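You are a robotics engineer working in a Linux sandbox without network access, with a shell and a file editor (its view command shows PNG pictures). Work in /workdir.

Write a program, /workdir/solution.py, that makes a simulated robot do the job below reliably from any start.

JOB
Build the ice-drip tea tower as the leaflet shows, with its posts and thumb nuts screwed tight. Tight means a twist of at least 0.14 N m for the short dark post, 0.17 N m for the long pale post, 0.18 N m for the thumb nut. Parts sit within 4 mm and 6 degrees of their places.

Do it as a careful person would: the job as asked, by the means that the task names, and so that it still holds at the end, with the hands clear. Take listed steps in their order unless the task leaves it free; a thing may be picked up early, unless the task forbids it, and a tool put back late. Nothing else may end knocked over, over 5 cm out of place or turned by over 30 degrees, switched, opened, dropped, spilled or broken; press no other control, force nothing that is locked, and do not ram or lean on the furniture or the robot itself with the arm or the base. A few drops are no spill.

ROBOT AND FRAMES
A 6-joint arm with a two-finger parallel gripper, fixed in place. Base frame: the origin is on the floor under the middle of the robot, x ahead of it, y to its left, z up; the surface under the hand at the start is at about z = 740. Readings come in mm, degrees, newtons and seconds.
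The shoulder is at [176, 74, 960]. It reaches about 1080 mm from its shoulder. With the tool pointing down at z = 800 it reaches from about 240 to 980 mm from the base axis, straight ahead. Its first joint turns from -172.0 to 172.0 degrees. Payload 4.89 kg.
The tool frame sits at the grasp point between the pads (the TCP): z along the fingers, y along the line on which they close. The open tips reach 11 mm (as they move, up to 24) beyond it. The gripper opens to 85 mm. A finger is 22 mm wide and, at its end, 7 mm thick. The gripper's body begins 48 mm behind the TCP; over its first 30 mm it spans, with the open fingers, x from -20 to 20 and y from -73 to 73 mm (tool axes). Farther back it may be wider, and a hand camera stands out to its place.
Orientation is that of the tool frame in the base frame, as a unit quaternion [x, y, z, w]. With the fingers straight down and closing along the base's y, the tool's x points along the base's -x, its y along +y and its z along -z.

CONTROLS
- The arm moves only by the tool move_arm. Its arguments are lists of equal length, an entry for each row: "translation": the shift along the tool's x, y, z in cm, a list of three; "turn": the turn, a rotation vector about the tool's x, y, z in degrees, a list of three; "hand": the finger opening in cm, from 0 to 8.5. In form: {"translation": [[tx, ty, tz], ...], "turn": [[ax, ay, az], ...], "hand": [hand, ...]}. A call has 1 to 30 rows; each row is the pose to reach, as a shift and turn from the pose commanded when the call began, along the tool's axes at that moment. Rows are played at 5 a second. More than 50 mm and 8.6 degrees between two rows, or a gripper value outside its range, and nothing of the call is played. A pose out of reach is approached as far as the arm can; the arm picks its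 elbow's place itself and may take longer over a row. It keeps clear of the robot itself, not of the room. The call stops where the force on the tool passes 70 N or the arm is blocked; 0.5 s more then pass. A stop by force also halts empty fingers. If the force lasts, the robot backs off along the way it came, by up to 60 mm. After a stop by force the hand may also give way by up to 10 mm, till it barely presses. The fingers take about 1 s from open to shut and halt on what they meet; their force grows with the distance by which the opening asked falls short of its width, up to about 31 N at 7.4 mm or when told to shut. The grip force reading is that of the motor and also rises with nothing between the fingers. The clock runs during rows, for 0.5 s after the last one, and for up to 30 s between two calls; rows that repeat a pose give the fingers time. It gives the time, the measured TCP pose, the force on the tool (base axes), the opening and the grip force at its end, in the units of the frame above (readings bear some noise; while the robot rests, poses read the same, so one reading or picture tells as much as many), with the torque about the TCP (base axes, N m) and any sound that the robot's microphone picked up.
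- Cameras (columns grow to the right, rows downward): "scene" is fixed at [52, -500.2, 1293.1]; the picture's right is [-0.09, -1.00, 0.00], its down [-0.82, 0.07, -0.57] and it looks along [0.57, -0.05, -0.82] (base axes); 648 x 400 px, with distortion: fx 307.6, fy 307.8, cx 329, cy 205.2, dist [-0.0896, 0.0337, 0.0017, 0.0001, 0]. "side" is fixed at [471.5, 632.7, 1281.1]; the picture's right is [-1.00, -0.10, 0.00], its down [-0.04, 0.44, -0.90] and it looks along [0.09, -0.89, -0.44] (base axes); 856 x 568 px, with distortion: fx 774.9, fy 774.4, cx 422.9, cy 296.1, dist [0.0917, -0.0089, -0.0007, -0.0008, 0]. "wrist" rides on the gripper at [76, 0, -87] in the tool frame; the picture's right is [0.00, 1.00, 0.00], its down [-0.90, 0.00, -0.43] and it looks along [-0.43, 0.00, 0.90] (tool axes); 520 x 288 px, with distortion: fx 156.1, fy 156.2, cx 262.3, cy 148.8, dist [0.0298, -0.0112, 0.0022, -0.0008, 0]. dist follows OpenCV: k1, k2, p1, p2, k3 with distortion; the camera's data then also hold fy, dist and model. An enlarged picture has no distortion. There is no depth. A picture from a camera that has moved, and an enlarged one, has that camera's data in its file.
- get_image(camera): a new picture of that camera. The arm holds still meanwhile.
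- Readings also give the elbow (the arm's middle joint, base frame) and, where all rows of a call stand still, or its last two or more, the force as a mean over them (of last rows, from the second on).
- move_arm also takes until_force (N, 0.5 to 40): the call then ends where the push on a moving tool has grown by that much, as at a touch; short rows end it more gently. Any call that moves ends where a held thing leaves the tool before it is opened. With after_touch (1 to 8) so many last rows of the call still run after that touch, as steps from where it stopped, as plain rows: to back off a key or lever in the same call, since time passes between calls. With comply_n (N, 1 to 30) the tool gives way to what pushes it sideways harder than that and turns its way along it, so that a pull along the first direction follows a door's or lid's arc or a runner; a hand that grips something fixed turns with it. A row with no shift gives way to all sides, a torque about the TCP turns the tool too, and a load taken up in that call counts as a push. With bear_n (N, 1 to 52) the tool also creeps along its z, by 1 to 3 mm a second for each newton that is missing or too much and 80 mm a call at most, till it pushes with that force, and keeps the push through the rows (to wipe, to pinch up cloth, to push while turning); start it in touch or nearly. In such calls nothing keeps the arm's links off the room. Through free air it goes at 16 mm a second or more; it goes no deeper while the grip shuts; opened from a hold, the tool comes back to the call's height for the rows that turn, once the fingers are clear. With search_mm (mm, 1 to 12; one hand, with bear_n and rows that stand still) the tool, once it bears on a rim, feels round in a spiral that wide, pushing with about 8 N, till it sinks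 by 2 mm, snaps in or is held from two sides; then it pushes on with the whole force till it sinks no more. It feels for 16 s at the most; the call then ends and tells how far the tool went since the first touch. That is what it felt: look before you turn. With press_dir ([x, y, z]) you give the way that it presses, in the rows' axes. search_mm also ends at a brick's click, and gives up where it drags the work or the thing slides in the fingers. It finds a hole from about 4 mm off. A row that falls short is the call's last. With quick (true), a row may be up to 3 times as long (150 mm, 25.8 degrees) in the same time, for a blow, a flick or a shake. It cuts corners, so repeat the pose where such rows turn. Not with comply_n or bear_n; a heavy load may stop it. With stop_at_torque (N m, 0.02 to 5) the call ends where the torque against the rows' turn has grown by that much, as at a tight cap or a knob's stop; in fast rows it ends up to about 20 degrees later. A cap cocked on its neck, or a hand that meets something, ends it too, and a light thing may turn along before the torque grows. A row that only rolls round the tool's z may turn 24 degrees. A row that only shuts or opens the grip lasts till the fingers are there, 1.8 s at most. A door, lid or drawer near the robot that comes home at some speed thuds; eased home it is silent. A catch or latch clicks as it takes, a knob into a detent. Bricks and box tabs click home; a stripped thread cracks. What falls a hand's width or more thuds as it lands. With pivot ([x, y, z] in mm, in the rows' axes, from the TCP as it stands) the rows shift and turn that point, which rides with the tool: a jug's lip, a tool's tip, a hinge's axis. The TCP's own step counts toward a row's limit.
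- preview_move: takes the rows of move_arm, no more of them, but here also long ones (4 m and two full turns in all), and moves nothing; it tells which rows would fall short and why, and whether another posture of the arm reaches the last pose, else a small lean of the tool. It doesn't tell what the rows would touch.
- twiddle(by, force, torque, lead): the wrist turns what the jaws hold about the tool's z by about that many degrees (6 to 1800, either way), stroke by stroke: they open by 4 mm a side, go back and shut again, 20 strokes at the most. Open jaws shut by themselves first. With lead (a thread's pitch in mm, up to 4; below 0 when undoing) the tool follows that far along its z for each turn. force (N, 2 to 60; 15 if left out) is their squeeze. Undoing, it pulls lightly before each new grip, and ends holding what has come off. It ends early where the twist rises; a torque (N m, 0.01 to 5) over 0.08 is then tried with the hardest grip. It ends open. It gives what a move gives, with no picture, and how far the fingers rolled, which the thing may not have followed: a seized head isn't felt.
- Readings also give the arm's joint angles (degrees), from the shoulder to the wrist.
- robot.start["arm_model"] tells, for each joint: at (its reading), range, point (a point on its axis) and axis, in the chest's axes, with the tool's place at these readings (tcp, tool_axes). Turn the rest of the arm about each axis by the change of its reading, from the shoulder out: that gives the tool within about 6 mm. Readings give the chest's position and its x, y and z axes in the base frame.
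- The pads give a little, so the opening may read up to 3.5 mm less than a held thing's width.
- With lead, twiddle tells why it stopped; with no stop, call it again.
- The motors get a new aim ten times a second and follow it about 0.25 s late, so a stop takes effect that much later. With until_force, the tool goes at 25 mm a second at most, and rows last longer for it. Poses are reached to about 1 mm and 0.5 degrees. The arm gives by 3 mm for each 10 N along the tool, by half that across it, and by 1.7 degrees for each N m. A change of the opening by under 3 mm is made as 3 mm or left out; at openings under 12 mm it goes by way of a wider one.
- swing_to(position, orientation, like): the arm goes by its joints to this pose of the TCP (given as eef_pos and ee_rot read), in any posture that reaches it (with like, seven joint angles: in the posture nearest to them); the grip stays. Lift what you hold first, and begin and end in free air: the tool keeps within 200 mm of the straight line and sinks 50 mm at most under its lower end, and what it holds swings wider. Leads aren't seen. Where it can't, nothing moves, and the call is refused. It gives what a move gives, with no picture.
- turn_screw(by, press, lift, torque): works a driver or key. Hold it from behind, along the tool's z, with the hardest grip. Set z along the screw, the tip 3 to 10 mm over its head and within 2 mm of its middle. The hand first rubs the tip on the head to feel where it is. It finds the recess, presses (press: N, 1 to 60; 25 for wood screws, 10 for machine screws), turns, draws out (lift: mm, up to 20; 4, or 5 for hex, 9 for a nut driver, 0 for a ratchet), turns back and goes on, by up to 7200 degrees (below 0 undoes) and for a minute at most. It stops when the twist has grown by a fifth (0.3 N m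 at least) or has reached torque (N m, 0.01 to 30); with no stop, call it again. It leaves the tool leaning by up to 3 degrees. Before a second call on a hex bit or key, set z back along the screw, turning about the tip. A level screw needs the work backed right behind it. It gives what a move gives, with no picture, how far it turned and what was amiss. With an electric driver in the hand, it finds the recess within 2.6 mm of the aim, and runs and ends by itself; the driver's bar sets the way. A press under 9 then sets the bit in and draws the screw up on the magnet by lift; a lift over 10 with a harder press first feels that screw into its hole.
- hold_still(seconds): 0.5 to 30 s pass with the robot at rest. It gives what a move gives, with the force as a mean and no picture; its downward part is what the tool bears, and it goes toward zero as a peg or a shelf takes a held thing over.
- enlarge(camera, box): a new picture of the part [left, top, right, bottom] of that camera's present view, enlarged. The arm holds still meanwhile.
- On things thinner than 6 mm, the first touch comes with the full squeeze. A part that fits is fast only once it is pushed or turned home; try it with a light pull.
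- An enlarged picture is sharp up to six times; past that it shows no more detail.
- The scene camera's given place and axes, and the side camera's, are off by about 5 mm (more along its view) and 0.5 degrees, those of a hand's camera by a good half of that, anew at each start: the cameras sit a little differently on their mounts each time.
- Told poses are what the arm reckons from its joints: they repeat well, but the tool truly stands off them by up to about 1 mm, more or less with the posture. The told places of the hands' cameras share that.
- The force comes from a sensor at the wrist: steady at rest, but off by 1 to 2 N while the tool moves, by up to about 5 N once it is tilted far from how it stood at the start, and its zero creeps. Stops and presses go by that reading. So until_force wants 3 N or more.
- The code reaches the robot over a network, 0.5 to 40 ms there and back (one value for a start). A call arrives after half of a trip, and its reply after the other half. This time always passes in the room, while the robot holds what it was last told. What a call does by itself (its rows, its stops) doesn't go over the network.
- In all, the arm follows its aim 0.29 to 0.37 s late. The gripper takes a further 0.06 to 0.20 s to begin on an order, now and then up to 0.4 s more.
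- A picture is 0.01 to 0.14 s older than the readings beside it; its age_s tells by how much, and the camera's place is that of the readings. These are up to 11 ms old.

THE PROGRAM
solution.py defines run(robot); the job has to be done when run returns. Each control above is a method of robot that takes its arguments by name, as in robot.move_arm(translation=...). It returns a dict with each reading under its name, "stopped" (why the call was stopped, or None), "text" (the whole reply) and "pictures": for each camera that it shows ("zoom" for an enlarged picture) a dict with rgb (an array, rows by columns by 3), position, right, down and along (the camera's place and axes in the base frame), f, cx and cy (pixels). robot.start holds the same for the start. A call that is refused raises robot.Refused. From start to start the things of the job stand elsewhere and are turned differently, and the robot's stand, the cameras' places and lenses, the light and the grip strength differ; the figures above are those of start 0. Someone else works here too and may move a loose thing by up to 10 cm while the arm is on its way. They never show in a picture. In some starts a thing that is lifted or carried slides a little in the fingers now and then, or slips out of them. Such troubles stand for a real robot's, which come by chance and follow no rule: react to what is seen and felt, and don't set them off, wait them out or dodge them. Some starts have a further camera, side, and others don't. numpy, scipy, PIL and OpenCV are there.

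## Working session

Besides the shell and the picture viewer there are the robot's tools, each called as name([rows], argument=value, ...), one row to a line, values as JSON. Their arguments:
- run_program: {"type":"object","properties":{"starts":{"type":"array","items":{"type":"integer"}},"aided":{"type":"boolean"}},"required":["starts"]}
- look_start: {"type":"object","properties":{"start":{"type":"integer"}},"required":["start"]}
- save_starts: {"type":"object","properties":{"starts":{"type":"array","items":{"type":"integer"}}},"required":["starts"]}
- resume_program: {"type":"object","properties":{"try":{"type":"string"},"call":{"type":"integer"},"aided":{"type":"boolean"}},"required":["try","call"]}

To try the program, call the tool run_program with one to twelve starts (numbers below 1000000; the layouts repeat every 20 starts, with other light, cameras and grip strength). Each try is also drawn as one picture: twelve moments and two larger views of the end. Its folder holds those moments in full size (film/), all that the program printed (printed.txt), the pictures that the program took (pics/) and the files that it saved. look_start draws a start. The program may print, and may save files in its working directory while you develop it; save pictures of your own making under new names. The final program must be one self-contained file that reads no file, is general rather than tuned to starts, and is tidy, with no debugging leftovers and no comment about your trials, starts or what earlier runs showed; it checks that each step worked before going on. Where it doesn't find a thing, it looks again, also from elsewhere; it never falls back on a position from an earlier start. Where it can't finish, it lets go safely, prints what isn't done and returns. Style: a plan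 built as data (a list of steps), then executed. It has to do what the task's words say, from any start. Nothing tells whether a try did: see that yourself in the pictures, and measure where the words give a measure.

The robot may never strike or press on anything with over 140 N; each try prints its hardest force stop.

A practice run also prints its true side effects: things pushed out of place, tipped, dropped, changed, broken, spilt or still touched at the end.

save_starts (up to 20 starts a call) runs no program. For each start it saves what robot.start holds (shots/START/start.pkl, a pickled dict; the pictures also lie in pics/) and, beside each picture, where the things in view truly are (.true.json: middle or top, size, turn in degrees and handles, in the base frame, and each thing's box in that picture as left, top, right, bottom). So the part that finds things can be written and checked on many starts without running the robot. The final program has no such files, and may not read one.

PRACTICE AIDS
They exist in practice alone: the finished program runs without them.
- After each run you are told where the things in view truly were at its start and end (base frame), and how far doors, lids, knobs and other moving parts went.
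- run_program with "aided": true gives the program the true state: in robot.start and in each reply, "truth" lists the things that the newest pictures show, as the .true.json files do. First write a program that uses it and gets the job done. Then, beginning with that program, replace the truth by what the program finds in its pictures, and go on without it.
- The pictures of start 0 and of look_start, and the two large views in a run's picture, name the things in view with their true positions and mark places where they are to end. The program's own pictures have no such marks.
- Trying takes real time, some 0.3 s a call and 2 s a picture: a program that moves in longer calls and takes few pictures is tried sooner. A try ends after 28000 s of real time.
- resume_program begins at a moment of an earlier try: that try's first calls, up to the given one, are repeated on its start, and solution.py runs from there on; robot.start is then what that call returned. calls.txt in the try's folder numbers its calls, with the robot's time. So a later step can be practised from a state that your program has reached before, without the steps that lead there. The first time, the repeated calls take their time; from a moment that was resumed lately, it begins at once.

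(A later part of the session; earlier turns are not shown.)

```bash
cd /workdir; cp -r src v/src_021; cp solution.py v/sol_021.py; ./lg.sh 021_start{61,63,65,70,76,77,78,79} | cut -c1-200
```

```text
== 021_start61
: 66 c42 locate ice funnel (view18,view19) (<ice funnel [ 556.5 -626.7 786. ] tilt0 s0.44>) TRUE d[-0.5 -1.3 0. ] tilt0
: 84 c49 locate closer (view20,view21,view22) (<ice funnel [ 556.6 -627.4 787.2] tilt0 s0.57>) TRUE d[-0.6 -0.6 -1.2] tilt0
lid: 1335 c446 < choose (<grasp lid yaw285 lean24 skew24 open76 along0>,T[ 260. -600. 740.]) cpu1.1
needle: 1421 c497 track view157 change [0. 0.1 0.2] [0.1 3.3] sup 0.60 z216.8 tilt3.2 TRUE d[ 0.7 -1.2 0.3] tilt0
== 021_start63
second nut: 1040 c379 . move 6 hand 19.0 SEARCH stopped in row 6: sank [-0.7, -1.2, -2.5] [ 610.3 -429.5 989.9] F [ 1.4 -1. 1.1] op 28.7 31.0
upper ring: 1224 c400 confirm view130 False <ring [ 173. -345.3 749. ] tilt0 s0.96> moved [0. 0. 0.] 0.0
upper ring: 1224 c400 < take False
upper ring: 1224 c400 > find_again <ring [ 173. -345.3 749. ] tilt0 s0.96>
upper ring: 1231 c405 locate ring (view131,view132) (<ring [ 202.5 -416.9 749. ] tilt0 s0.94>) TRUE d[-0.5 -0.1 0. ] tilt0
== 021_start65
: 65 c42 locate ice funnel (view18,view19) (<ice funnel [ 283.5 -531.7 786. ] tilt0 s0.46>) TRUE d[ 0.5 -0.3 0. ] tilt0
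: 82 c49 locate closer (view20,view21,view22) (<ice funnel [ 283.6 -531.4 786. ] tilt0 s0.56>) TRUE d[ 0.4 -0.6 0. ] tilt0
first dark p: 111 c64 > find_again <dark post [800. 160. 752.5] tilt90 s0.78>
first dark p: 117 c69 locate dark post (view27,view28) (<dark post [799. 159.8 752.5] tilt90 s0.74>) TRUE d[ 0. 0.2 -0.5] tilt90
second dark : 290 c129 > find_again <dark post [ 200. -660. 752.5] tilt90 s0.89>
second dark : 297 c134 locate dark post (view45,view46) (<dark post [ 200.5 -659.1 752.5] tilt90 s0.72>) TRUE d[ 0.5 0.1 -0.5] tilt90
== 021_start70
beaker: 353 c127 confirm view45 False <beaker [ 735.2 -418. 773. ] tilt0 s0.61> moved [0. 0. 0.] 0.0
beaker: 353 c127 < take False
beaker: 353 c127 > find_again <beaker [ 735.2 -418. 773. ] tilt0 s0.61>
beaker: 360 c132 locate beaker (view46,view47) (<beaker [ 754.1 -350.4 773. ] tilt180 s0.58>) TRUE d[-0.1 0.4 0. ] tilt0
beaker: 377 c139 locate closer (view48,view49,view50) (<beaker [ 754.7 -350.5 773. ] tilt180 s0.48>) TRUE d[-0.7 0.5 0. ] tilt0
beaker: 377 c139 < choose (<grasp beaker yaw78 lean36 skew144 open76 along0>,T[ 443.2 -292.8 768. ]) cpu18.7
beaker: 403 c143 confirm view52 True <beaker [ 754.4 -350.2 773. ] tilt180 s0.41> moved [-0.1 0.1 0. ] 0.0 TRUE d[-0.4 0.2 0. ] tilt0
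beaker: 406 c145 confirm view53 True <beaker [ 754.3 -350.3 773. ] tilt180 s0.33> moved [-0.1 -0.1 0. ] 0.0 TRUE d[-0.3 0.3 0. ] tilt0
beaker: 417 c150 track view54 change [ 0. 0. -0.] [0. 0.] sup 0.05 z53.1 tilt90.0 TRUE d[ 0.1 -0. -0. ] tilt90
beaker: 426 c155 > find_again <beaker [ 440. -260. 768.] tilt90 s0.33>
beaker: 432 c160 locate beaker (view55,view56) (<beaker [ 439. -259.6 768. ] tilt90 s0.48>) TRUE d[ 0. -0.4 -1. ] tilt90
beaker: 449 c167 locate closer (view57,view58,view59) (<beaker [ 439.2 -260.7 768. ] tilt90 s0.60>) TRUE d[-0.2 0.7 -1. ] tilt90
beaker: 449 c167 < choose (<grasp beaker yaw-84 lean-45 skew45 open76 along0>,T[ 440. -260. 740.]) cpu1.8
second nut: 1206 c441 . move 6 hand 19.0 SEARCH stopped in row 6: sank [-2.4, -3.1, -0.1] [ 510.3 -439.9 990. ] F [-0.8 3.2 1.7] op 28.9 29.5
second nut: 1380 c457 tower (view148,view149) True base moved [ 0.4 -6. ] -4.41 TRUE d[-0.1 0.4 0.5] tilt0
needle: 1499 c531 confirm view173 True <needle [ 313.7 -608.4 795.9] tilt1 s0.70> moved [-0. -0.6 -0. ] -0.0 TRUE d[0.3 2.4 0.1] tilt2
needle: 1506 c536 track view174 change [-0.1 -0.2 0.2] [-0.2 -0. ] sup 0.62 z322.8 tilt0.3 TRUE d[-1. 2.3 0.2] tilt2
== 021_start76
: 68 c41 locate ice funnel (view18,view19) (<ice funnel [ 512.6 -805.8 768. ] tilt90 s0.53>) TRUE d[ 0.4 -1.2 0. ] tilt90
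: 86 c48 locate closer (view20,view21,view22) (<ice funnel [ 513. -805.8 768. ] tilt90 s0.60>) TRUE d[-0. -1.2 0. ] tilt90
drip plate: 805 c309 track view102 change [ 0.1 -0.2 9. ] [0. 3.5] sup 0.93 z158.9 tilt3.4 TRUE d[-0.4 -1. 9.1] tilt0
drip plate: 807 c311 track view103 change [ 0.1 -0.1 0. ] [ 0.1 -0. ] sup 0.32 z197.3 tilt0.2 TRUE d[ 0.2 -0.9 9.7] tilt3
drip plate: 812 c314 track view104 change [0. 0.1 0.6] [0.1 3.4] sup 0.70 z159.1 tilt3.6 TRUE d[-0.1 -1.5 9.9] tilt3
drip plate: 814 c316 track view105 change [0. 0. 0.] [ 0. -0.] sup 0.29 z197.0 tilt0.3 TRUE d[ 0.2 -0.7 10. ] tilt7
drip plate: 820 c319 track view106 change [-0.2 -0. 1.5] [0.1 7.2] sup 0.58 z159.7 tilt4.8 TRUE d[-0.1 -2.7 11.3] tilt8
drip plate: 821 c321 track view107 change [-0. 0. 0.] [-0. 0.] sup 0.24 z197.1 tilt0.2 TRUE d[ 0.4 -0.7 11.9] tilt13
drip plate: 827 c324 track view108 change [-0. 0.5 0.2] [-0.1 -0. ] sup 0.51 z160.2 tilt2.7 TRUE d[ 0.2 -2.1 11.8] tilt11
drip plate: 829 c326 track view109 change [0. 0. 0.] [-0. -0.] sup 0.22 z197.4 tilt0.1 TRUE d[-0.8 -0.8 11.6] tilt13
drip plate: 834 c329 track view110 change [ 0.2 -0.2 -0.2] [ 2.5 -1.4] sup 0.38 z162.9 tilt6.7 TRUE d[ 1.2 -0.3 12.1] tilt17
drip plate: 836 c331 track view111 change [0. 0. 0.] [-0. -0.] sup 0.23 z197.1 tilt0.1 TRUE d[ 0.5 -1.5 11.9] tilt11
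drip plate: 842 c334 track view112 change [-0.4 -0.5 -0.2] [ 0.4 -0. ] sup 0.53 z159.8 tilt4.9 TRUE d[ 0.2 -1.9 11.3] tilt7
drip plate: 842 c334 !! TROUBLE the plate does not go into its place
drip plate: 842 c334 > recover drip plate
drip plate: 846 c336 track view113 change [0. 0. 0.] [-0. 0.] sup 0.26 z25.5 tilt0.2 TRUE d[ 1.4 -0.1 11.5] tilt11
drip plate: 864 c346 > find_again <plate [ 320. -540. 748.] tilt0 s0.86> ()
drip plate: 876 c352 locate plate (view116,view117) (<plate [ 321.1 -541.1 748. ] tilt0 s0.88>) TRUE d[-0.1 0.1 0. ] tilt0
ice funnel: 1362 c474 < choose (<grasp ice funnel yaw-59 lean12 skew102 open76 along0>,T[ 296.8 -602.8 768. ])
ice funnel: 1391 c490 > find_again <ice funnel [ 280. -560. 768.] tilt90 s0.63>
ice funnel: 1399 c495 locate ice funnel (view159,view160) (<ice funnel [ 271.9 -563.3 765.4] tilt89 s0.53>) TRUE d[ 1.1 -1.7 2.6] tilt90
ice funnel: 1417 c502 locate closer (view161,view162,view163) (<ice funnel [ 272.7 -564. 765.6] tilt90 s0.55>) TRUE d[ 0.3 -1. 2.4] tilt90
ice funnel: 1417 c502 < choose (<grasp ice funnel yaw291 lean36 skew54 open76 along0>,None)
ice funnel: 1427 c504 confirm view164 True <ice funnel [ 272.4 -565.5 765.6] tilt90 s0.56> moved [-0.3 -1.6 0. ] -0.1 TRUE d[0.6 0.5 2.4] tilt90
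ice funnel: 1429 c506 confirm view165 True <ice funnel [ 273. -568.6 765.6] tilt90 s0.41> moved [ 0.6 -3. 0. ] -0.4 TRUE d[0. 3.6 2.4] tilt90
ice funnel: 1432 c508 confirm view166 True <ice funnel [ 272.6 -567. 765.6] tilt90 s0.38> moved [-0.3 1.6 0. ] 0.1 TRUE d[0.4 2. 2.4] tilt90
ice funnel: 1441 c513 track view167 change [ 0.1 0. -1.5] [0.1 4.1] sup 0.54 z246.2 tilt3.9 TRUE d[-0.6 -2.9 1.9] tilt0
ice funnel: 1457 c519 . move 6 hand 47.0 SEARCH stopped in row 6: sank [-0.9, 3.1, -25.5] [ 546.1 -463.7 1007.7] F [0.5 1.8 1.2] op 55.2 24.9
needle: 1535 c564 track view184 change [-0. -0.1 0.2] [2.9 0.6] sup 0.62 z216.8 tilt2.9 TRUE d[1.7 1. 0.2] tilt1
== 021_start77
: 62 c40 locate ice funnel (view18,view19) (<ice funnel [ 348. -474.5 786. ] tilt0 s0.46>) TRUE d[0. 1.5 0. ] tilt0
: 78 c47 locate closer (view20,view21,view22) (<ice funnel [ 348.1 -474.3 786. ] tilt0 s0.52>) TRUE d[-0.1 1.3 0. ] tilt0
second dark : 245 c106 > find_again <dark post [800. 20. 752.5] tilt90 s0.77>
second dark : 251 c111 locate dark post (view39,view40) (<dark post [799.9 19.4 752.5] tilt90 s0.75>) TRUE d[-0.9 0.6 -0.5] tilt90
second dark : 295 c138 track view48 change [-0. -0.3 4.6] [-0.1 0.2] sup 0.75 z53.6 tilt0.1 TRUE d[0.3 2.1 0.9] tilt0
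beaker: 399 c158 confirm view54 True <beaker [ 696.3 -533.3 773. ] tilt0 s0.68> moved [-0.1 -0.4 0. ] 0.0 TRUE d[-0.3 2.3 0. ] tilt0
lower shelf: 437 c186 track view63 change [-0. -0.5 4.4] [ 0.2 -0. ] sup 0.80 z139.3 tilt0.4 TRUE d[ 0. 0.6 -0.3] tilt0
second pale : 578 c229 confirm view77 True <pale post [ 571.8 -165.4 796.5] tilt0 s0.82> moved [ 0.1 -0.4 0. ] 0.1 TRUE d[-0.8 2.4 0.5] tilt0
leaf funnel: 719 c271 < choose (<grasp leaf funnel yaw137 lean0 skew90 open68 along0>,T[ 207.1 -735.3 764. ])
leaf funnel: 750 c288 > find_again <leaf funnel [ 200. -700. 764.] tilt90 s0.67>
leaf funnel: 756 c293 locate leaf funnel (view94,view95) (<leaf funnel [ 197.9 -699.5 764. ] tilt90 s0.75>) TRUE d[1.1 0.5 0. ] tilt90
leaf funnel: 756 c293 < choose (<grasp leaf funnel yaw281 lean36 skew54 open68 along0>,T[ 180. -600. 740.]) cpu4.3
leaf funnel: 775 c303 track view99 change [ 0.4 -0.1 -0.6] [-0.1 3.6] sup 0.90 z25.3 tilt3.7 TRUE d[ 1.3 2.2 -0.2] tilt5
needle: 1402 c528 confirm view166 True <needle [ 392.7 -712.5 796. ] tilt2 s0.69> moved [ 0.5 -0.7 -0. ] 0.0 TRUE d[0.3 2.5 0. ] tilt2
needle: 1403 c530 confirm view167 True <needle [ 392.7 -712.5 796. ] tilt2 s0.69> moved [ 0. 0.1 -0. ] 0.0 TRUE d[0.3 2.5 0. ] tilt2
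== 021_start78
== 021_start79
needle: 1348 c471 confirm view151 True <needle [ 252.3 -641.3 796. ] tilt1 s0.72> moved [ 0.9 -0.5 -0. ] 0.0 TRUE d[-0.3 2.3 -0. ] tilt2
needle: 1352 c475 confirm view153 True <needle [ 252.3 -641.4 796. ] tilt1 s0.69> moved [ 0.2 -0.2 -0. ] 0.0 TRUE d[-0.3 2.4 0. ] tilt2
needle: 1370 c484 track view155 change [-0.3 -0. -0.3] [-0. 2.3] sup 0.63 z217.2 tilt2.3 TRUE d[-0.4 -0.1 -0.2] tilt2
```

```bash
cd /workdir; for s in 61 70 76 79; do grep -h "twiddle" runs/021_start$s/log.txt | sed -E 's/.*torque.: ([0-9.]+).*wrist_torque: (\[[^]]*\]).*rolled: ([0-9.-]+) \| strokes: ([0-9]+)(.*)/\1 \2 \3 \4 \5/' | cut -c1-150; echo; done
```

```text
0.203 [0.02, -0.09, 0.01] 1050.0 7 
0.203 [0.01, -0.11, 0.01] 17.0 2  | stopped: the twist at the wrist rose to the torque asked for
0.203 [0.0, -0.02, 0.01] 1050.0 7 
0.203 [-0.03, -0.05, 0.0] 17.0 2  | stopped: the twist at the wrist rose to the torque asked for
0.2465 [-0.07, 0.01, 0.01] 1050.0 7 
0.2465 [-0.02, -0.1, 0.01] 37.0 2  | stopped: the twist at the wrist rose to the torque asked for
0.2465 [0.03, -0.07, 0.01] 1050.0 7 
0.2465 [0.02, -0.03, 0.02] 37.0 2  | stopped: the twist at the wrist rose to the torque asked for
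0.261 [0.09, 0.0, 0.04] 1050.0 7 
0.261 [0.14, -0.11, 0.03] 1050.0 7 
0.261 [0.04, -0.06, 0.02] 77.0 3  | stopped: the twist at the wrist rose to the torque asked for
0.261 [0.05, 0.07, 0.03] 1050.0 7 
0.261 [0.03, -0.02, 0.04] 1050.0 7 
0.261 [0.06, 0.04, 0.03] 77.0 3  | stopped: the twist at the wrist rose to the torque asked for

0.203 [-0.01, 0.1, 0.0] 1050.0 7 
0.203 [-0.04, -0.01, 0.0] 17.0 2  | stopped: the twist at the wrist rose to the torque asked for
0.203 [-0.12, 0.08, -0.01] 1050.0 7 
0.203 [-0.01, 0.06, -0.01] 17.0 2  | stopped: the twist at the wrist rose to the torque asked for
0.2465 [-0.07, 0.07, -0.01] 1050.0 7 
0.2465 [-0.1, 0.1, -0.01] 63.0 2  | stopped: the twist at the wrist rose to the torque asked for
0.2465 [-0.07, 0.1, 0.0] 1050.0 7 
0.2465 [-0.14, 0.08, -0.01] 63.0 2  | stopped: the twist at the wrist rose to the torque asked for
0.261 [-0.07, 0.06, 0.0] 1050.0 7 
0.261 [-0.07, 0.14, 0.0] 1050.0 7 
0.261 [-0.13, 0.14, 0.01] 76.0 3  | stopped: the twist at the wrist rose to the torque asked for
0.261 [0.01, 0.02, 0.0] 1050.0 7 
0.261 [-0.01, 0.02, 0.0] 1050.0 7 
0.261 [-0.05, 0.07, -0.01] 76.0 3  | stopped: the twist at the wrist rose to the torque asked for

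0.203 [-0.05, -0.08, 0.03] 1050.0 7 
0.203 [-0.05, -0.07, 0.03] 18.0 2  | stopped: the twist at the wrist rose to the torque asked for
0.203 [0.01, -0.09, 0.02] 1050.0 7 
0.203 [0.07, -0.08, 0.03] 18.0 2  | stopped: the twist at the wrist rose to the torque asked for
0.2465 [0.02, -0.08, 0.03] 1050.0 7 
0.2465 [0.01, 0.02, 0.04] 66.0 3  | stopped: the twist at the wrist rose to the torque asked for
0.2465 [-0.05, 0.03, 0.04] 1050.0 7 
0.2465 [0.03, 0.02, 0.06] 64.0 2  | stopped: the twist at the wrist rose to the torque asked for
0.261 [0.01, -0.08, 0.04] 1050.0 7 
0.261 [0.02, 0.01, 0.04] 1050.0 7 
0.261 [0.0, -0.02, 0.02] 118.0 3  | stopped: the twist at the wrist rose to the torque asked for
0.261 [-0.01, -0.03, 0.04] 1050.0 7 
0.261 [0.01, -0.05, 0.03] 1050.0 7 
0.261 [0.06, -0.02, 0.04] 76.0 3  | stopped: the twist at the wrist rose to the torque asked for

0.203 [-0.03, -0.03, 0.01] 1050.0 7 
0.203 [0.05, -0.02, 0.01] 18.0 2  | stopped: the twist at the wrist rose to the torque asked for
0.203 [-0.01, 0.03, 0.0] 1050.0 7 
0.203 [-0.05, 0.02, 0.01] 18.0 2  | stopped: the twist at the wrist rose to the torque asked for
0.2465 [-0.03, -0.02, 0.01] 1050.0 7 
0.2465 [0.07, 0.01, 0.02] 38.0 2  | stopped: the twist at the wrist rose to the torque asked for
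0.2465 [-0.06, -0.01, 0.01] 1050.0 7 
0.2465 [0.06, -0.07, 0.01] 38.0 2  | stopped: the twist at the wrist rose to the torque asked for
0.261 [-0.12, 0.0, -0.01] 1050.0 7 
0.261 [-0.03, 0.06, 0.02] 1050.0 7 
0.261 [0.0, 0.02, 0.01] 77.0 3  | stopped: the twist at the wrist rose to the torque asked for
0.261 [0.07, 0.03, 0.0] 1050.0 7 
0.261 [-0.13, -0.03, 0.01] 1050.0 7 
0.261 [-0.08, 0.0, 0.0] 77.0 3  | stopped: the twist at the wrist rose to the torque asked for
```

```bash
cd /workdir && ls && cat build.sh && wc -l src/*.py
```

```text
__pycache__
all5.sh
build.sh
dev.py
dev_extra.py
ed.py
exp_collect.py
inject.py
lg.sh
meas.py
mont.py
pics
runs
sh.py
shots
solution.py
src
start0
t1.py
t10.py
t11.py
t12.py
t13.py
t14.py
t15.py
t16.py
t17.py
t18.py
t19.py
t2.py
t20.py
t21.py
t22.py
t23.py
t24.py
t25.py
t26.py
t27.py
t28.py
t3.py
t30.py
t31.py
t32.py
t33.py
t34.py
t35.py
t36.py
t37.py
t4.py
t40.py
t41.py
t42.py
t43.py
t44.py
t45.py
t46.py
t47.py
t48.py
t49.py
t5.py
t6.py
t7.py
t8.py
t9.py
tt.py
v
x1.py
x2.py
x3.py
x4.py
xb.sh
#!/bin/bash
# build.sh [final] | build.sh [STOP label] [RESUME file]
cd /workdir
if [ "$1" = final ]; then cat src/[a-y]_*.py > solution.py
else (cat src/[a-y]_*.py; echo; echo "STOP = '$1'; RESUME = '$2'"; sed -e "/^exec(open('.workdir.dev_extra/{r dev_extra.py" -e 'd}' src/z_dev.py) > solution.py; fi
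python3 -m py_compile solution.py && wc -l solution.py
    74 src/a_geom.py
   140 src/b_arm.py
   219 src/c_shapes.py
   197 src/d_view.py
   378 src/e_find.py
   110 src/f_room.py
    48 src/g_eyes.py
   174 src/h_work.py
   328 src/i_hand.py
   290 src/j_build.py
    97 src/z_dev.py
  2055 total
```

```bash
cd /workdir && cat src/a_geom.py src/b_arm.py src/c_shapes.py
```

```text
import collections
import functools
import itertools

import cv2
import numpy as np
from scipy import ndimage
from scipy.spatial.transform import Rotation

# ----------------------------------------------------------------------------
# Geometry: millimetres, degrees, 4 x 4 poses
# ----------------------------------------------------------------------------

X, Y, Z = np.eye(3)
TABLE = 740.0


def unit(v):
    v = np.asarray(v, float)
    return v / np.linalg.norm(v, axis=-1, keepdims=True)


def turn(vector):
    """Rotation matrix of a rotation vector in degrees."""
    return cv2.Rodrigues(np.radians(np.asarray(vector, float)))[0]


def turn_vector(rotation):
    return Rotation.from_matrix(rotation[:3, :3]).as_rotvec(degrees=True)


def pose(position=(0, 0, 0), rotation=None):
    t = np.eye(4)
    t[:3, 3] = position
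    if rotation is not None:
        t[:3, :3] = rotation
    return t


def inverse(t):
    return np.linalg.inv(t)


def apply(t, points):
    return np.asarray(points, float) @ t[:3, :3].T + t[:3, 3]


def shifted(t, vector):
    return pose(t[:3, 3] + vector, t[:3, :3])


def heading(angle):
    return np.array([np.cos(np.radians(angle)), np.sin(np.radians(angle)), 0.0])


def bearing(v):
    return float(np.degrees(np.arctan2(v[1], v[0])))


def wrap(angle, period=360.0):
    return (angle + period / 2) % period - period / 2


def angle_between(a, b):
    return float(np.degrees(np.arccos(np.clip(unit(a) @ unit(b), -1, 1))))


def flat_distance(a, b):
    return float(np.hypot(a[0] - b[0], a[1] - b[1]))


def hand_axes(yaw, lean=0.0):
    """Tool axes: fingers down, the camera facing `yaw`, the tips leaning that way by `lean`."""
    return turn(Z * yaw) @ turn(Y * (180.0 - lean))


# ----------------------------------------------------------------------------
# The arm
# ----------------------------------------------------------------------------

class Kinematics:
    """Closed-form kinematics of the arm in its elbow-up posture, sized from the robot's own model."""

    def __init__(self, start):
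        model = start['arm_model']
        points = np.array(model['point']) + start['chest position']
        side = np.array(model['axis'][1])
        self.origin = points[0]
        self.upper = np.linalg.norm(np.cross(points[3] - points[1], side))
        self.fore = np.linalg.norm(np.cross(points[4] - points[3], side))
        self.offset = (points[5] - points[0]) @ side
        self.elbow_offset = (points[3] - points[0]) @ side
        tcp = np.array(model['tcp']) + start['chest position']
        self.link = abs((tcp - points[5]) @ model['axis'][5])
        self.length = (tcp - points[5]) @ model['axis'][6]
        self.limits = np.array(model['range'])[[0, 1, 3, 4, 5, 6]]
        self.limits[0, 0] = -108.0      # farther round, the forearm would meet the robot's camera mast

    def forward(self, q):
        """The tool's pose, and the elbow and the three wrist joints' places."""
        swing = turn(Z * q[0])
        ahead, side = swing[:, 0], swing[:, 1]
        a, b = np.radians([q[1], q[1] + q[2]])
        elbow = self.origin + self.elbow_offset * side + self.upper * (np.sin(a) * ahead + np.cos(a) * Z)
        first = elbow + self.fore * (np.sin(b) * ahead + np.cos(b) * Z)
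        second = first + (self.offset - self.elbow_offset) * side
        pitched = swing @ turn(Y * (q[1] + q[2] - q[3]))
        third = second + self.link * pitched[:, 0]
        axes = pitched @ turn(X * (90 - q[4])) @ turn(Y * 180) @ turn(Z * q[5])
        return pose(third + self.length * axes[:, 2], axes), np.array([elbow, first, second, third])

    def solve(self, tool, margin=4.0):
        """Joint angles for a tool pose, or None where it is out of easy reach."""
        axis = tool[:3, 2]
        wrist = tool[:3, 3] - self.length * axis - self.origin
        radius = np.hypot(wrist[0], wrist[1])
        if radius < self.offset + 130:
            return None
        q0 = bearing(wrist) - np.degrees(np.arcsin(self.offset / radius))
        ahead, side = heading(q0), heading(q0 + 90)
        link = np.cross(axis, side)
        if np.linalg.norm(link) < 0.4:
            return None
        link = unit(link)
        pitch = np.degrees(np.arctan2(-link[2], link @ ahead))
        x, z = (wrist - self.link * link) @ ahead, (wrist - self.link * link)[2]
        bend = (x * x + z * z - self.upper ** 2 - self.fore ** 2) / (2 * self.upper * self.fore)
        if abs(bend) > np.cos(np.radians(10 + 2 * margin)):
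            return None
        q2 = np.arccos(bend)
        q1 = np.arctan2(x, z) - np.arctan2(self.fore * np.sin(q2), self.upper + self.fore * bend)
        q1, q2 = np.degrees([q1, q2])
        q4 = np.degrees(np.arccos(np.clip(axis @ side, -1, 1)))
        q = np.array([q0, q1, q2, q1 + q2 - pitch, q4, 0.0])
        q[5] = bearing(self.forward(q)[0][:3, :3].T @ tool[:3, 0])
        inside = np.all(q > self.limits[:, 0] + margin) and np.all(q < self.limits[:, 1] - margin)
        return q if inside else None


class Arm:
    """Moves the tool through absolute poses and keeps the latest readings."""

    def __init__(self, robot):
        self.robot = robot
        self.kin = Kinematics(robot.start)
        self.hand = float(min(robot.start['opening'], 85.0))
        self.note(robot.start)
        self.aim = self.tool.copy()

    def note(self, reply):
        self.tool = pose(reply['eef_pos'], Rotation.from_quat(reply['ee_rot']).as_matrix())
        self.opening = reply['opening']
        return reply

    def play(self, poses, hand=None, **options):
        """One call through these poses. Returns the reason why it ended early, or None."""
        if hand is not None:
            self.hand = float(np.clip(hand, 0, 85))
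        steps = [inverse(self.aim) @ p for p in poses]
        reply = self.note(self.robot.move_arm(
            translation=[(s[:3, 3] / 10).tolist() for s in steps],
            turn=[turn_vector(s).tolist() for s in steps],
            hand=[self.hand / 10] * len(steps), **options))
        off = inverse(poses[-1]) @ self.tool
        astray = np.linalg.norm(off[:3, 3]) > 2.5 or np.linalg.norm(turn_vector(off)) > 1.0
        stop = reply['stopped'] or reply.get('out of reach, approached as far as the arm can')
        self.aim = self.tool.copy() if stop or astray or 'bear_n' in options else poses[-1]
        return stop

    def follow(self, poses, hand=None, **options):
        """Plays any number of poses, in as many calls as it takes."""
        for first in range(0, len(poses), 20):
            stop = self.play(poses[first:first + 20], hand, **options)
            if stop:
                return stop
        return None

    @staticmethod
    def line(start, end, step=45.0, angle=8.0):
        shift, spin = end[:3, 3] - start[:3, 3], turn_vector(inverse(start) @ end)
        count = int(max(1, np.ceil(np.linalg.norm(shift) / step), np.ceil(np.linalg.norm(spin) / angle)))
        return [pose(start[:3, 3] + shift * s, start[:3, :3] @ turn(spin * s))
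                for s in np.arange(1, count + 1) / count]

    def arc(self, start, end):
        """Poses between two reachable ones, with all joints turning evenly."""
        a, b = self.kin.solve(start, -3.0), self.kin.solve(end, -3.0)
        if a is None or b is None:
            return self.line(start, end)
        count = 1
        while True:
            poses = [self.kin.forward(a + (b - a) * s)[0] for s in np.arange(1, count) / count] + [end]
            steps = [inverse(p) @ n for p, n in zip([start] + poses, poses)]
            size = max(max(np.linalg.norm(s[:3, 3]) / 47, np.linalg.norm(turn_vector(s)) / 8.2) for s in steps)
            if size <= 1 and np.abs(b - a).max() <= 12 * count:
                return poses
            count = max(count + 1, int(count * size))

    def move(self, target, hand=None, step=45.0, **options):
        return self.follow(self.line(self.aim, target, step), hand, **options)

    def twiddle(self, **options):
        """Turns what lies between the fingers. Returns how far they rolled, and whether the torque was reached."""
        reply = self.note(self.robot.twiddle(**options))
        self.aim, self.hand = self.tool.copy(), self.opening
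        return abs(reply['fingers rolled']), 'torque asked for' in (reply['stopped'] or '')

    @property
    def gripping(self):
        return self.opening > self.hand + 2.5

    def corrected(self, target):
        """The pose to ask for, so that the tool ends at the target despite its present error."""
        return pose(target[:3, 3] + (self.aim - self.tool)[:3, 3], self.aim[:3, :3] @ self.tool[:3, :3].T @ target[:3, :3])


# ----------------------------------------------------------------------------
# Shapes: stacks of prisms and cylinders, with the edges that a camera can see
# ----------------------------------------------------------------------------

def polygon(radius, corners, phase=0.0):
    return np.array([radius * heading(phase + 360.0 * i / corners)[:2] for i in range(corners)])


def rectangle(length, width):
    return np.array([[1, 1], [-1, 1], [-1, -1], [1, -1]]) * [length / 2, width / 2]


def prism_planes(corners, bottom, top):
    """Rows (a, b, c, d) with a x + b y + c z + d <= 0 inside the prism."""
    sides = np.roll(corners, -1, 0) - corners
    normals = unit(np.c_[sides[:, 1], -sides[:, 0]])
    walls = np.c_[normals, np.zeros(len(corners)), -(normals * corners).sum(1)]
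    return np.vstack([walls, [0, 0, 1, -top], [0, 0, -1, bottom]])


def hidden(points, eye, solids, slack=0.6):
    """Which points lie behind or inside one of the convex solids, seen from the eye."""
    result = np.zeros(len(points), bool)
    for planes in solids:
        here = points @ planes[:, :3].T + planes[:, 3] + slack
        there = planes[:, :3] @ eye + planes[:, 3] + slack
        crossing = here / np.where(np.abs(here - there) < 1e-9, 1e-9, here - there)
        enter = np.where(here > 0, np.where(there > 0, 2.0, crossing), 0.0).max(1)
        leave = np.where((here <= 0) & (there > 0), crossing, 1.0).min(1)
        result |= enter < leave
    return result


class Shape:
    """A thing's form. The origin is the middle of its foot, and z runs up its axis."""

    def __init__(self, spacing=3.0):
        self.spacing = spacing
        self.samples = np.zeros((0, 4, 3))      # point, tangent, and the two adjoining faces' normals
        self.skin = np.zeros((0, 2, 3))         # point and normal
        self.cylinders, self.solids = [], []
        self.corners = np.zeros((0, 3))
        self.height = self.radius = 0.0

    def add_edge(self, points, tangents, first, second):
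        self.samples = np.vstack([self.samples, np.stack(np.broadcast_arrays(points, tangents, first, second), 1)])

    def add_skin(self, points, normals):
        self.skin = np.vstack([self.skin, np.stack(np.broadcast_arrays(points, normals), 1)])

    def along(self, a, b):
        count = max(2, int(np.linalg.norm(b - a) / self.spacing))
        return a + (b - a) * ((np.arange(count) + 0.5) / count)[:, None]

    def around(self, radius):
        count = max(8, int(2 * np.pi * radius / self.spacing))
        return np.c_[polygon(1.0, count), np.zeros(count)]

    def circle(self, radius, z, face=None, wall=True, x=0.0):
        """A circular edge, seen where its flat face or its outer wall faces the camera."""
        out = self.around(radius)
        first = out if face is None else face * Z
        self.add_edge(out * radius + [x, 0, z], np.cross(Z, out), first, out if wall else first)
        return self

    def hole(self, radius, z, face=1, x=0.0):
        return self.circle(radius, z, face, False, x)

    def add_solid(self, corners, bottom, top):
        self.solids.append(prism_planes(corners, bottom, top))
        self.corners = np.vstack([self.corners] + [np.c_[corners, np.full(len(corners), z)] for z in (bottom, top)])
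        self.height = max(self.height, top)
        self.radius = max(self.radius, np.linalg.norm(corners, axis=1).max())

    def cylinder(self, radius, bottom, top, ends=(-1, 1), x=0.0, skin=True):
        self.add_solid(polygon(radius, 16) + [x, 0], bottom, top)
        self.cylinders.append((radius, self.along(np.array([x, 0, bottom]), np.array([x, 0, top]))))
        for face in ends:
            self.circle(radius, top if face > 0 else bottom, face, x=x)
        if skin:
            out = self.around(radius)[::3]
            for z in np.linspace(bottom, top, 2 + int(np.ceil((top - bottom) / 14)))[1:-1]:
                self.add_skin(out * radius + [x, 0, z], out)
        return self

    def face(self, radius, z, side=1):
        """Points on a flat ring that show the thing's colour."""
        self.add_skin(self.around(radius)[::2] * radius + Z * z, side * Z)
        return self

    def prism(self, corners, bottom, top, skin=True):
        self.add_solid(corners, bottom, top)
        normals = self.solids[-1][:len(corners), :3]
        points = np.c_[corners, np.zeros(len(corners))]
        for i, (a, b) in enumerate(zip(points, np.roll(points, -1, 0))):
            self.add_edge(self.along(a, b) + Z * top, unit(b - a), normals[i], Z)
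            self.add_edge(self.along(a, b) + Z * bottom, unit(b - a), normals[i], -Z)
            self.add_edge(self.along(a + Z * bottom, a + Z * top), Z, normals[i], normals[i - 1])
            if skin:
                self.add_skin(self.along((a + b) / 2 + Z * bottom, (a + b) / 2 + Z * top)[1::3], normals[i])
        return self

    def board(self, length, width, bottom, top, rows=2):
        self.prism(rectangle(length, width), bottom, top, skin=False)
        spots = np.array([[x * length, y * width, 0]
                          for x in np.linspace(-0.45, 0.45, 10) for y in np.linspace(-0.4, 0.4, rows)])
        self.add_skin(spots + Z * top, Z)
        self.add_skin(spots + Z * bottom, -Z)
        return self

    def join(self, other, place):
        """Adds the edges and the bulk of another shape that stands upright at this place."""
        self.samples = np.vstack([self.samples, other.samples @ place[:3, :3].T + np.outer([1, 0, 0, 0], place[:3, 3])])
        self.cylinders += [(radius, apply(place, axis)) for radius, axis in other.cylinders]
        self.solids += other.placed(place)
        self.corners = np.vstack([self.corners, apply(place, other.corners)])
        self.height, self.radius = self.corners[:, 2].max(), max(self.radius, other.radius)

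    def edges(self, place, eye, covers=()):
        """Points and tangents of the edges seen from the eye when the thing is at this place."""
        local = apply(inverse(place), eye)
        point, tangent, first, second = self.samples.transpose(1, 0, 2)
        rays = unit(local - point)
        facing = np.maximum((rays * first).sum(1), (rays * second).sum(1)) > 0.08
        points, tangents = [point[facing]], [tangent[facing]]
        for radius, axis in self.cylinders:
            out = (local - axis[0]) * [1, 1, 0]
            distance = np.linalg.norm(out)
            if distance > radius * 1.05:
                slant = radius / distance
                for side in (-1, 1):
                    outline = slant * out + side * np.sqrt(1 - slant ** 2) * np.cross(Z, out)
                    points.append(axis + radius * outline / distance)
                    tangents.append(np.broadcast_to(Z, axis.shape))
        points, tangents = np.vstack(points), np.vstack(tangents)
        seen = ~hidden(points, local, self.solids)
        points, tangents = apply(place, points[seen]), tangents[seen] @ place[:3, :3].T
        seen = ~hidden(points, eye, covers, -1.0)
        return points[seen], tangents[seen]

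    def surface(self, place, eye, covers=()):
        """Points of the thing's surface seen from the eye."""
        local = apply(inverse(place), eye)
        point, normal = self.skin.transpose(1, 0, 2)
        point = point[(unit(local - point) * normal).sum(1) > 0.3]
        point = apply(place, point[~hidden(point, local, self.solids)])
        return point[~hidden(point, eye, covers, -1.0)]

    def placed(self, place):
        return [planes @ inverse(place) for planes in self.solids]


STUD = 75.0         # the studs' distance from the tower's axis
BASE_TOP = 24.0
FOOT = 12.0         # the length of a post's brass foot


def post_shape(length):
    corners = polygon(14.43, 6, 30)
    shape = Shape().prism(corners, 0, length).cylinder(3.9, length, length + 19, (), skin=False)
    points = np.c_[corners, np.full(6, FOOT)]
    for a, b, normal in zip(points, np.roll(points, -1, 0), shape.solids[0][:, :3]):
        shape.add_edge(shape.along(a, b), unit(b - a), normal, normal)
    return shape.hole(3.1, length + 20).face(9, length).hole(4.5, 0, -1)


def glass_shape(bottom, top, bore, marks):
    shape = Shape().cylinder(28, bottom, top).hole(bore, top).face(12, top)
    for z in marks:
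        shape.circle(27.9, z)
    return shape


def nut_shape():
    shape = Shape(2.0).cylinder(14.2, 0, 13.5, (-1,)).cylinder(12.2, 16.9, 17, (1,), skin=False)
    return shape.face(8, 17).face(9, 0, -1).hole(4.5, 0, -1)


def needle_shape():
    shape = Shape(2.0).cylinder(9.9, 83.6, 98, (-1,)).cylinder(9.25, 101.9, 102, (1,), skin=False).face(5, 102)
    shape.cylinder(3, 4, 84, (), skin=False)
    shape.spacing = 0.6
    return shape.cylinder(2.5, 0, 1, (-1,), skin=False)


def leaflet_shape():
    """The leaflet, with the wedge that it leans on."""
    shape = Shape(8.0).board(300, 420, 0, 2, rows=8)
    wedge = prism_planes(np.array([[150, -2], [-150, -2], [75, -130]]), -210, 210)
    shape.solids.append(wedge[:, [0, 2, 1, 3]])
    return shape


SHAPES = {
    'base': Shape(5.0).board(204, 116, 0, BASE_TOP).hole(29.5, BASE_TOP)
    .cylinder(3.9, BASE_TOP, 33, (), STUD, False).hole(3.1, 34, x=STUD)
    .cylinder(3.9, BASE_TOP, 33, (), -STUD, False).hole(3.1, 34, x=-STUD),
    'shelf': Shape(4.0).board(192, 54, 0, 10).hole(15.2, 10).hole(4.8, 10, x=STUD).hole(4.8, 10, x=-STUD),
    'rack': Shape(5.0).board(230, 68, 0, 32).hole(9, 32, x=-15).hole(9, 32, x=75),
    'pedestal': Shape(20.0).board(280, 340, 0, 100),
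    'leaflet': leaflet_shape(),
    'dark post': post_shape(78),
    'pale post': post_shape(94),
    'beaker': glass_shape(0, 66, 25.8, (18, 36, 54)),
    'ice funnel': glass_shape(26, 92, 25.3, (45, 63, 81)).cylinder(7.5, 0, 26, (), skin=False),
    'leaf funnel': Shape().cylinder(24, 26, 72).hole(21.3, 72).cylinder(7.5, 0, 26, (), skin=False),
    'ring': Shape().cylinder(21, 9, 18).cylinder(14.5, 0, 9, (), skin=False).hole(10.5, 18).face(16, 18)
    .face(18, 9, -1).hole(8.3, 0, -1).hole(12.5, 0, -1),
    'basket': Shape().cylinder(24.5, 28, 36).cylinder(20, 4, 28, ()).cylinder(17.6, 0, 1, (-1,), skin=False)
    .hole(18.9, 36).face(21.7, 36).face(11, 0, -1),
    'plate': Shape().cylinder(22, 7, 16).cylinder(17.5, 0, 7, (), skin=False).hole(18, 16).face(20, 16).face(16, 16)
    .face(12, 0, -1).hole(16, 0, -1),
    'lid': Shape().cylinder(28, 7, 17).cylinder(24.3, 0, 7, (), skin=False).hole(7, 17).face(20, 17)
    .face(15, 0, -1).hole(22.5, 0, -1),
    'nut': nut_shape(),
    'needle': needle_shape(),
}
```

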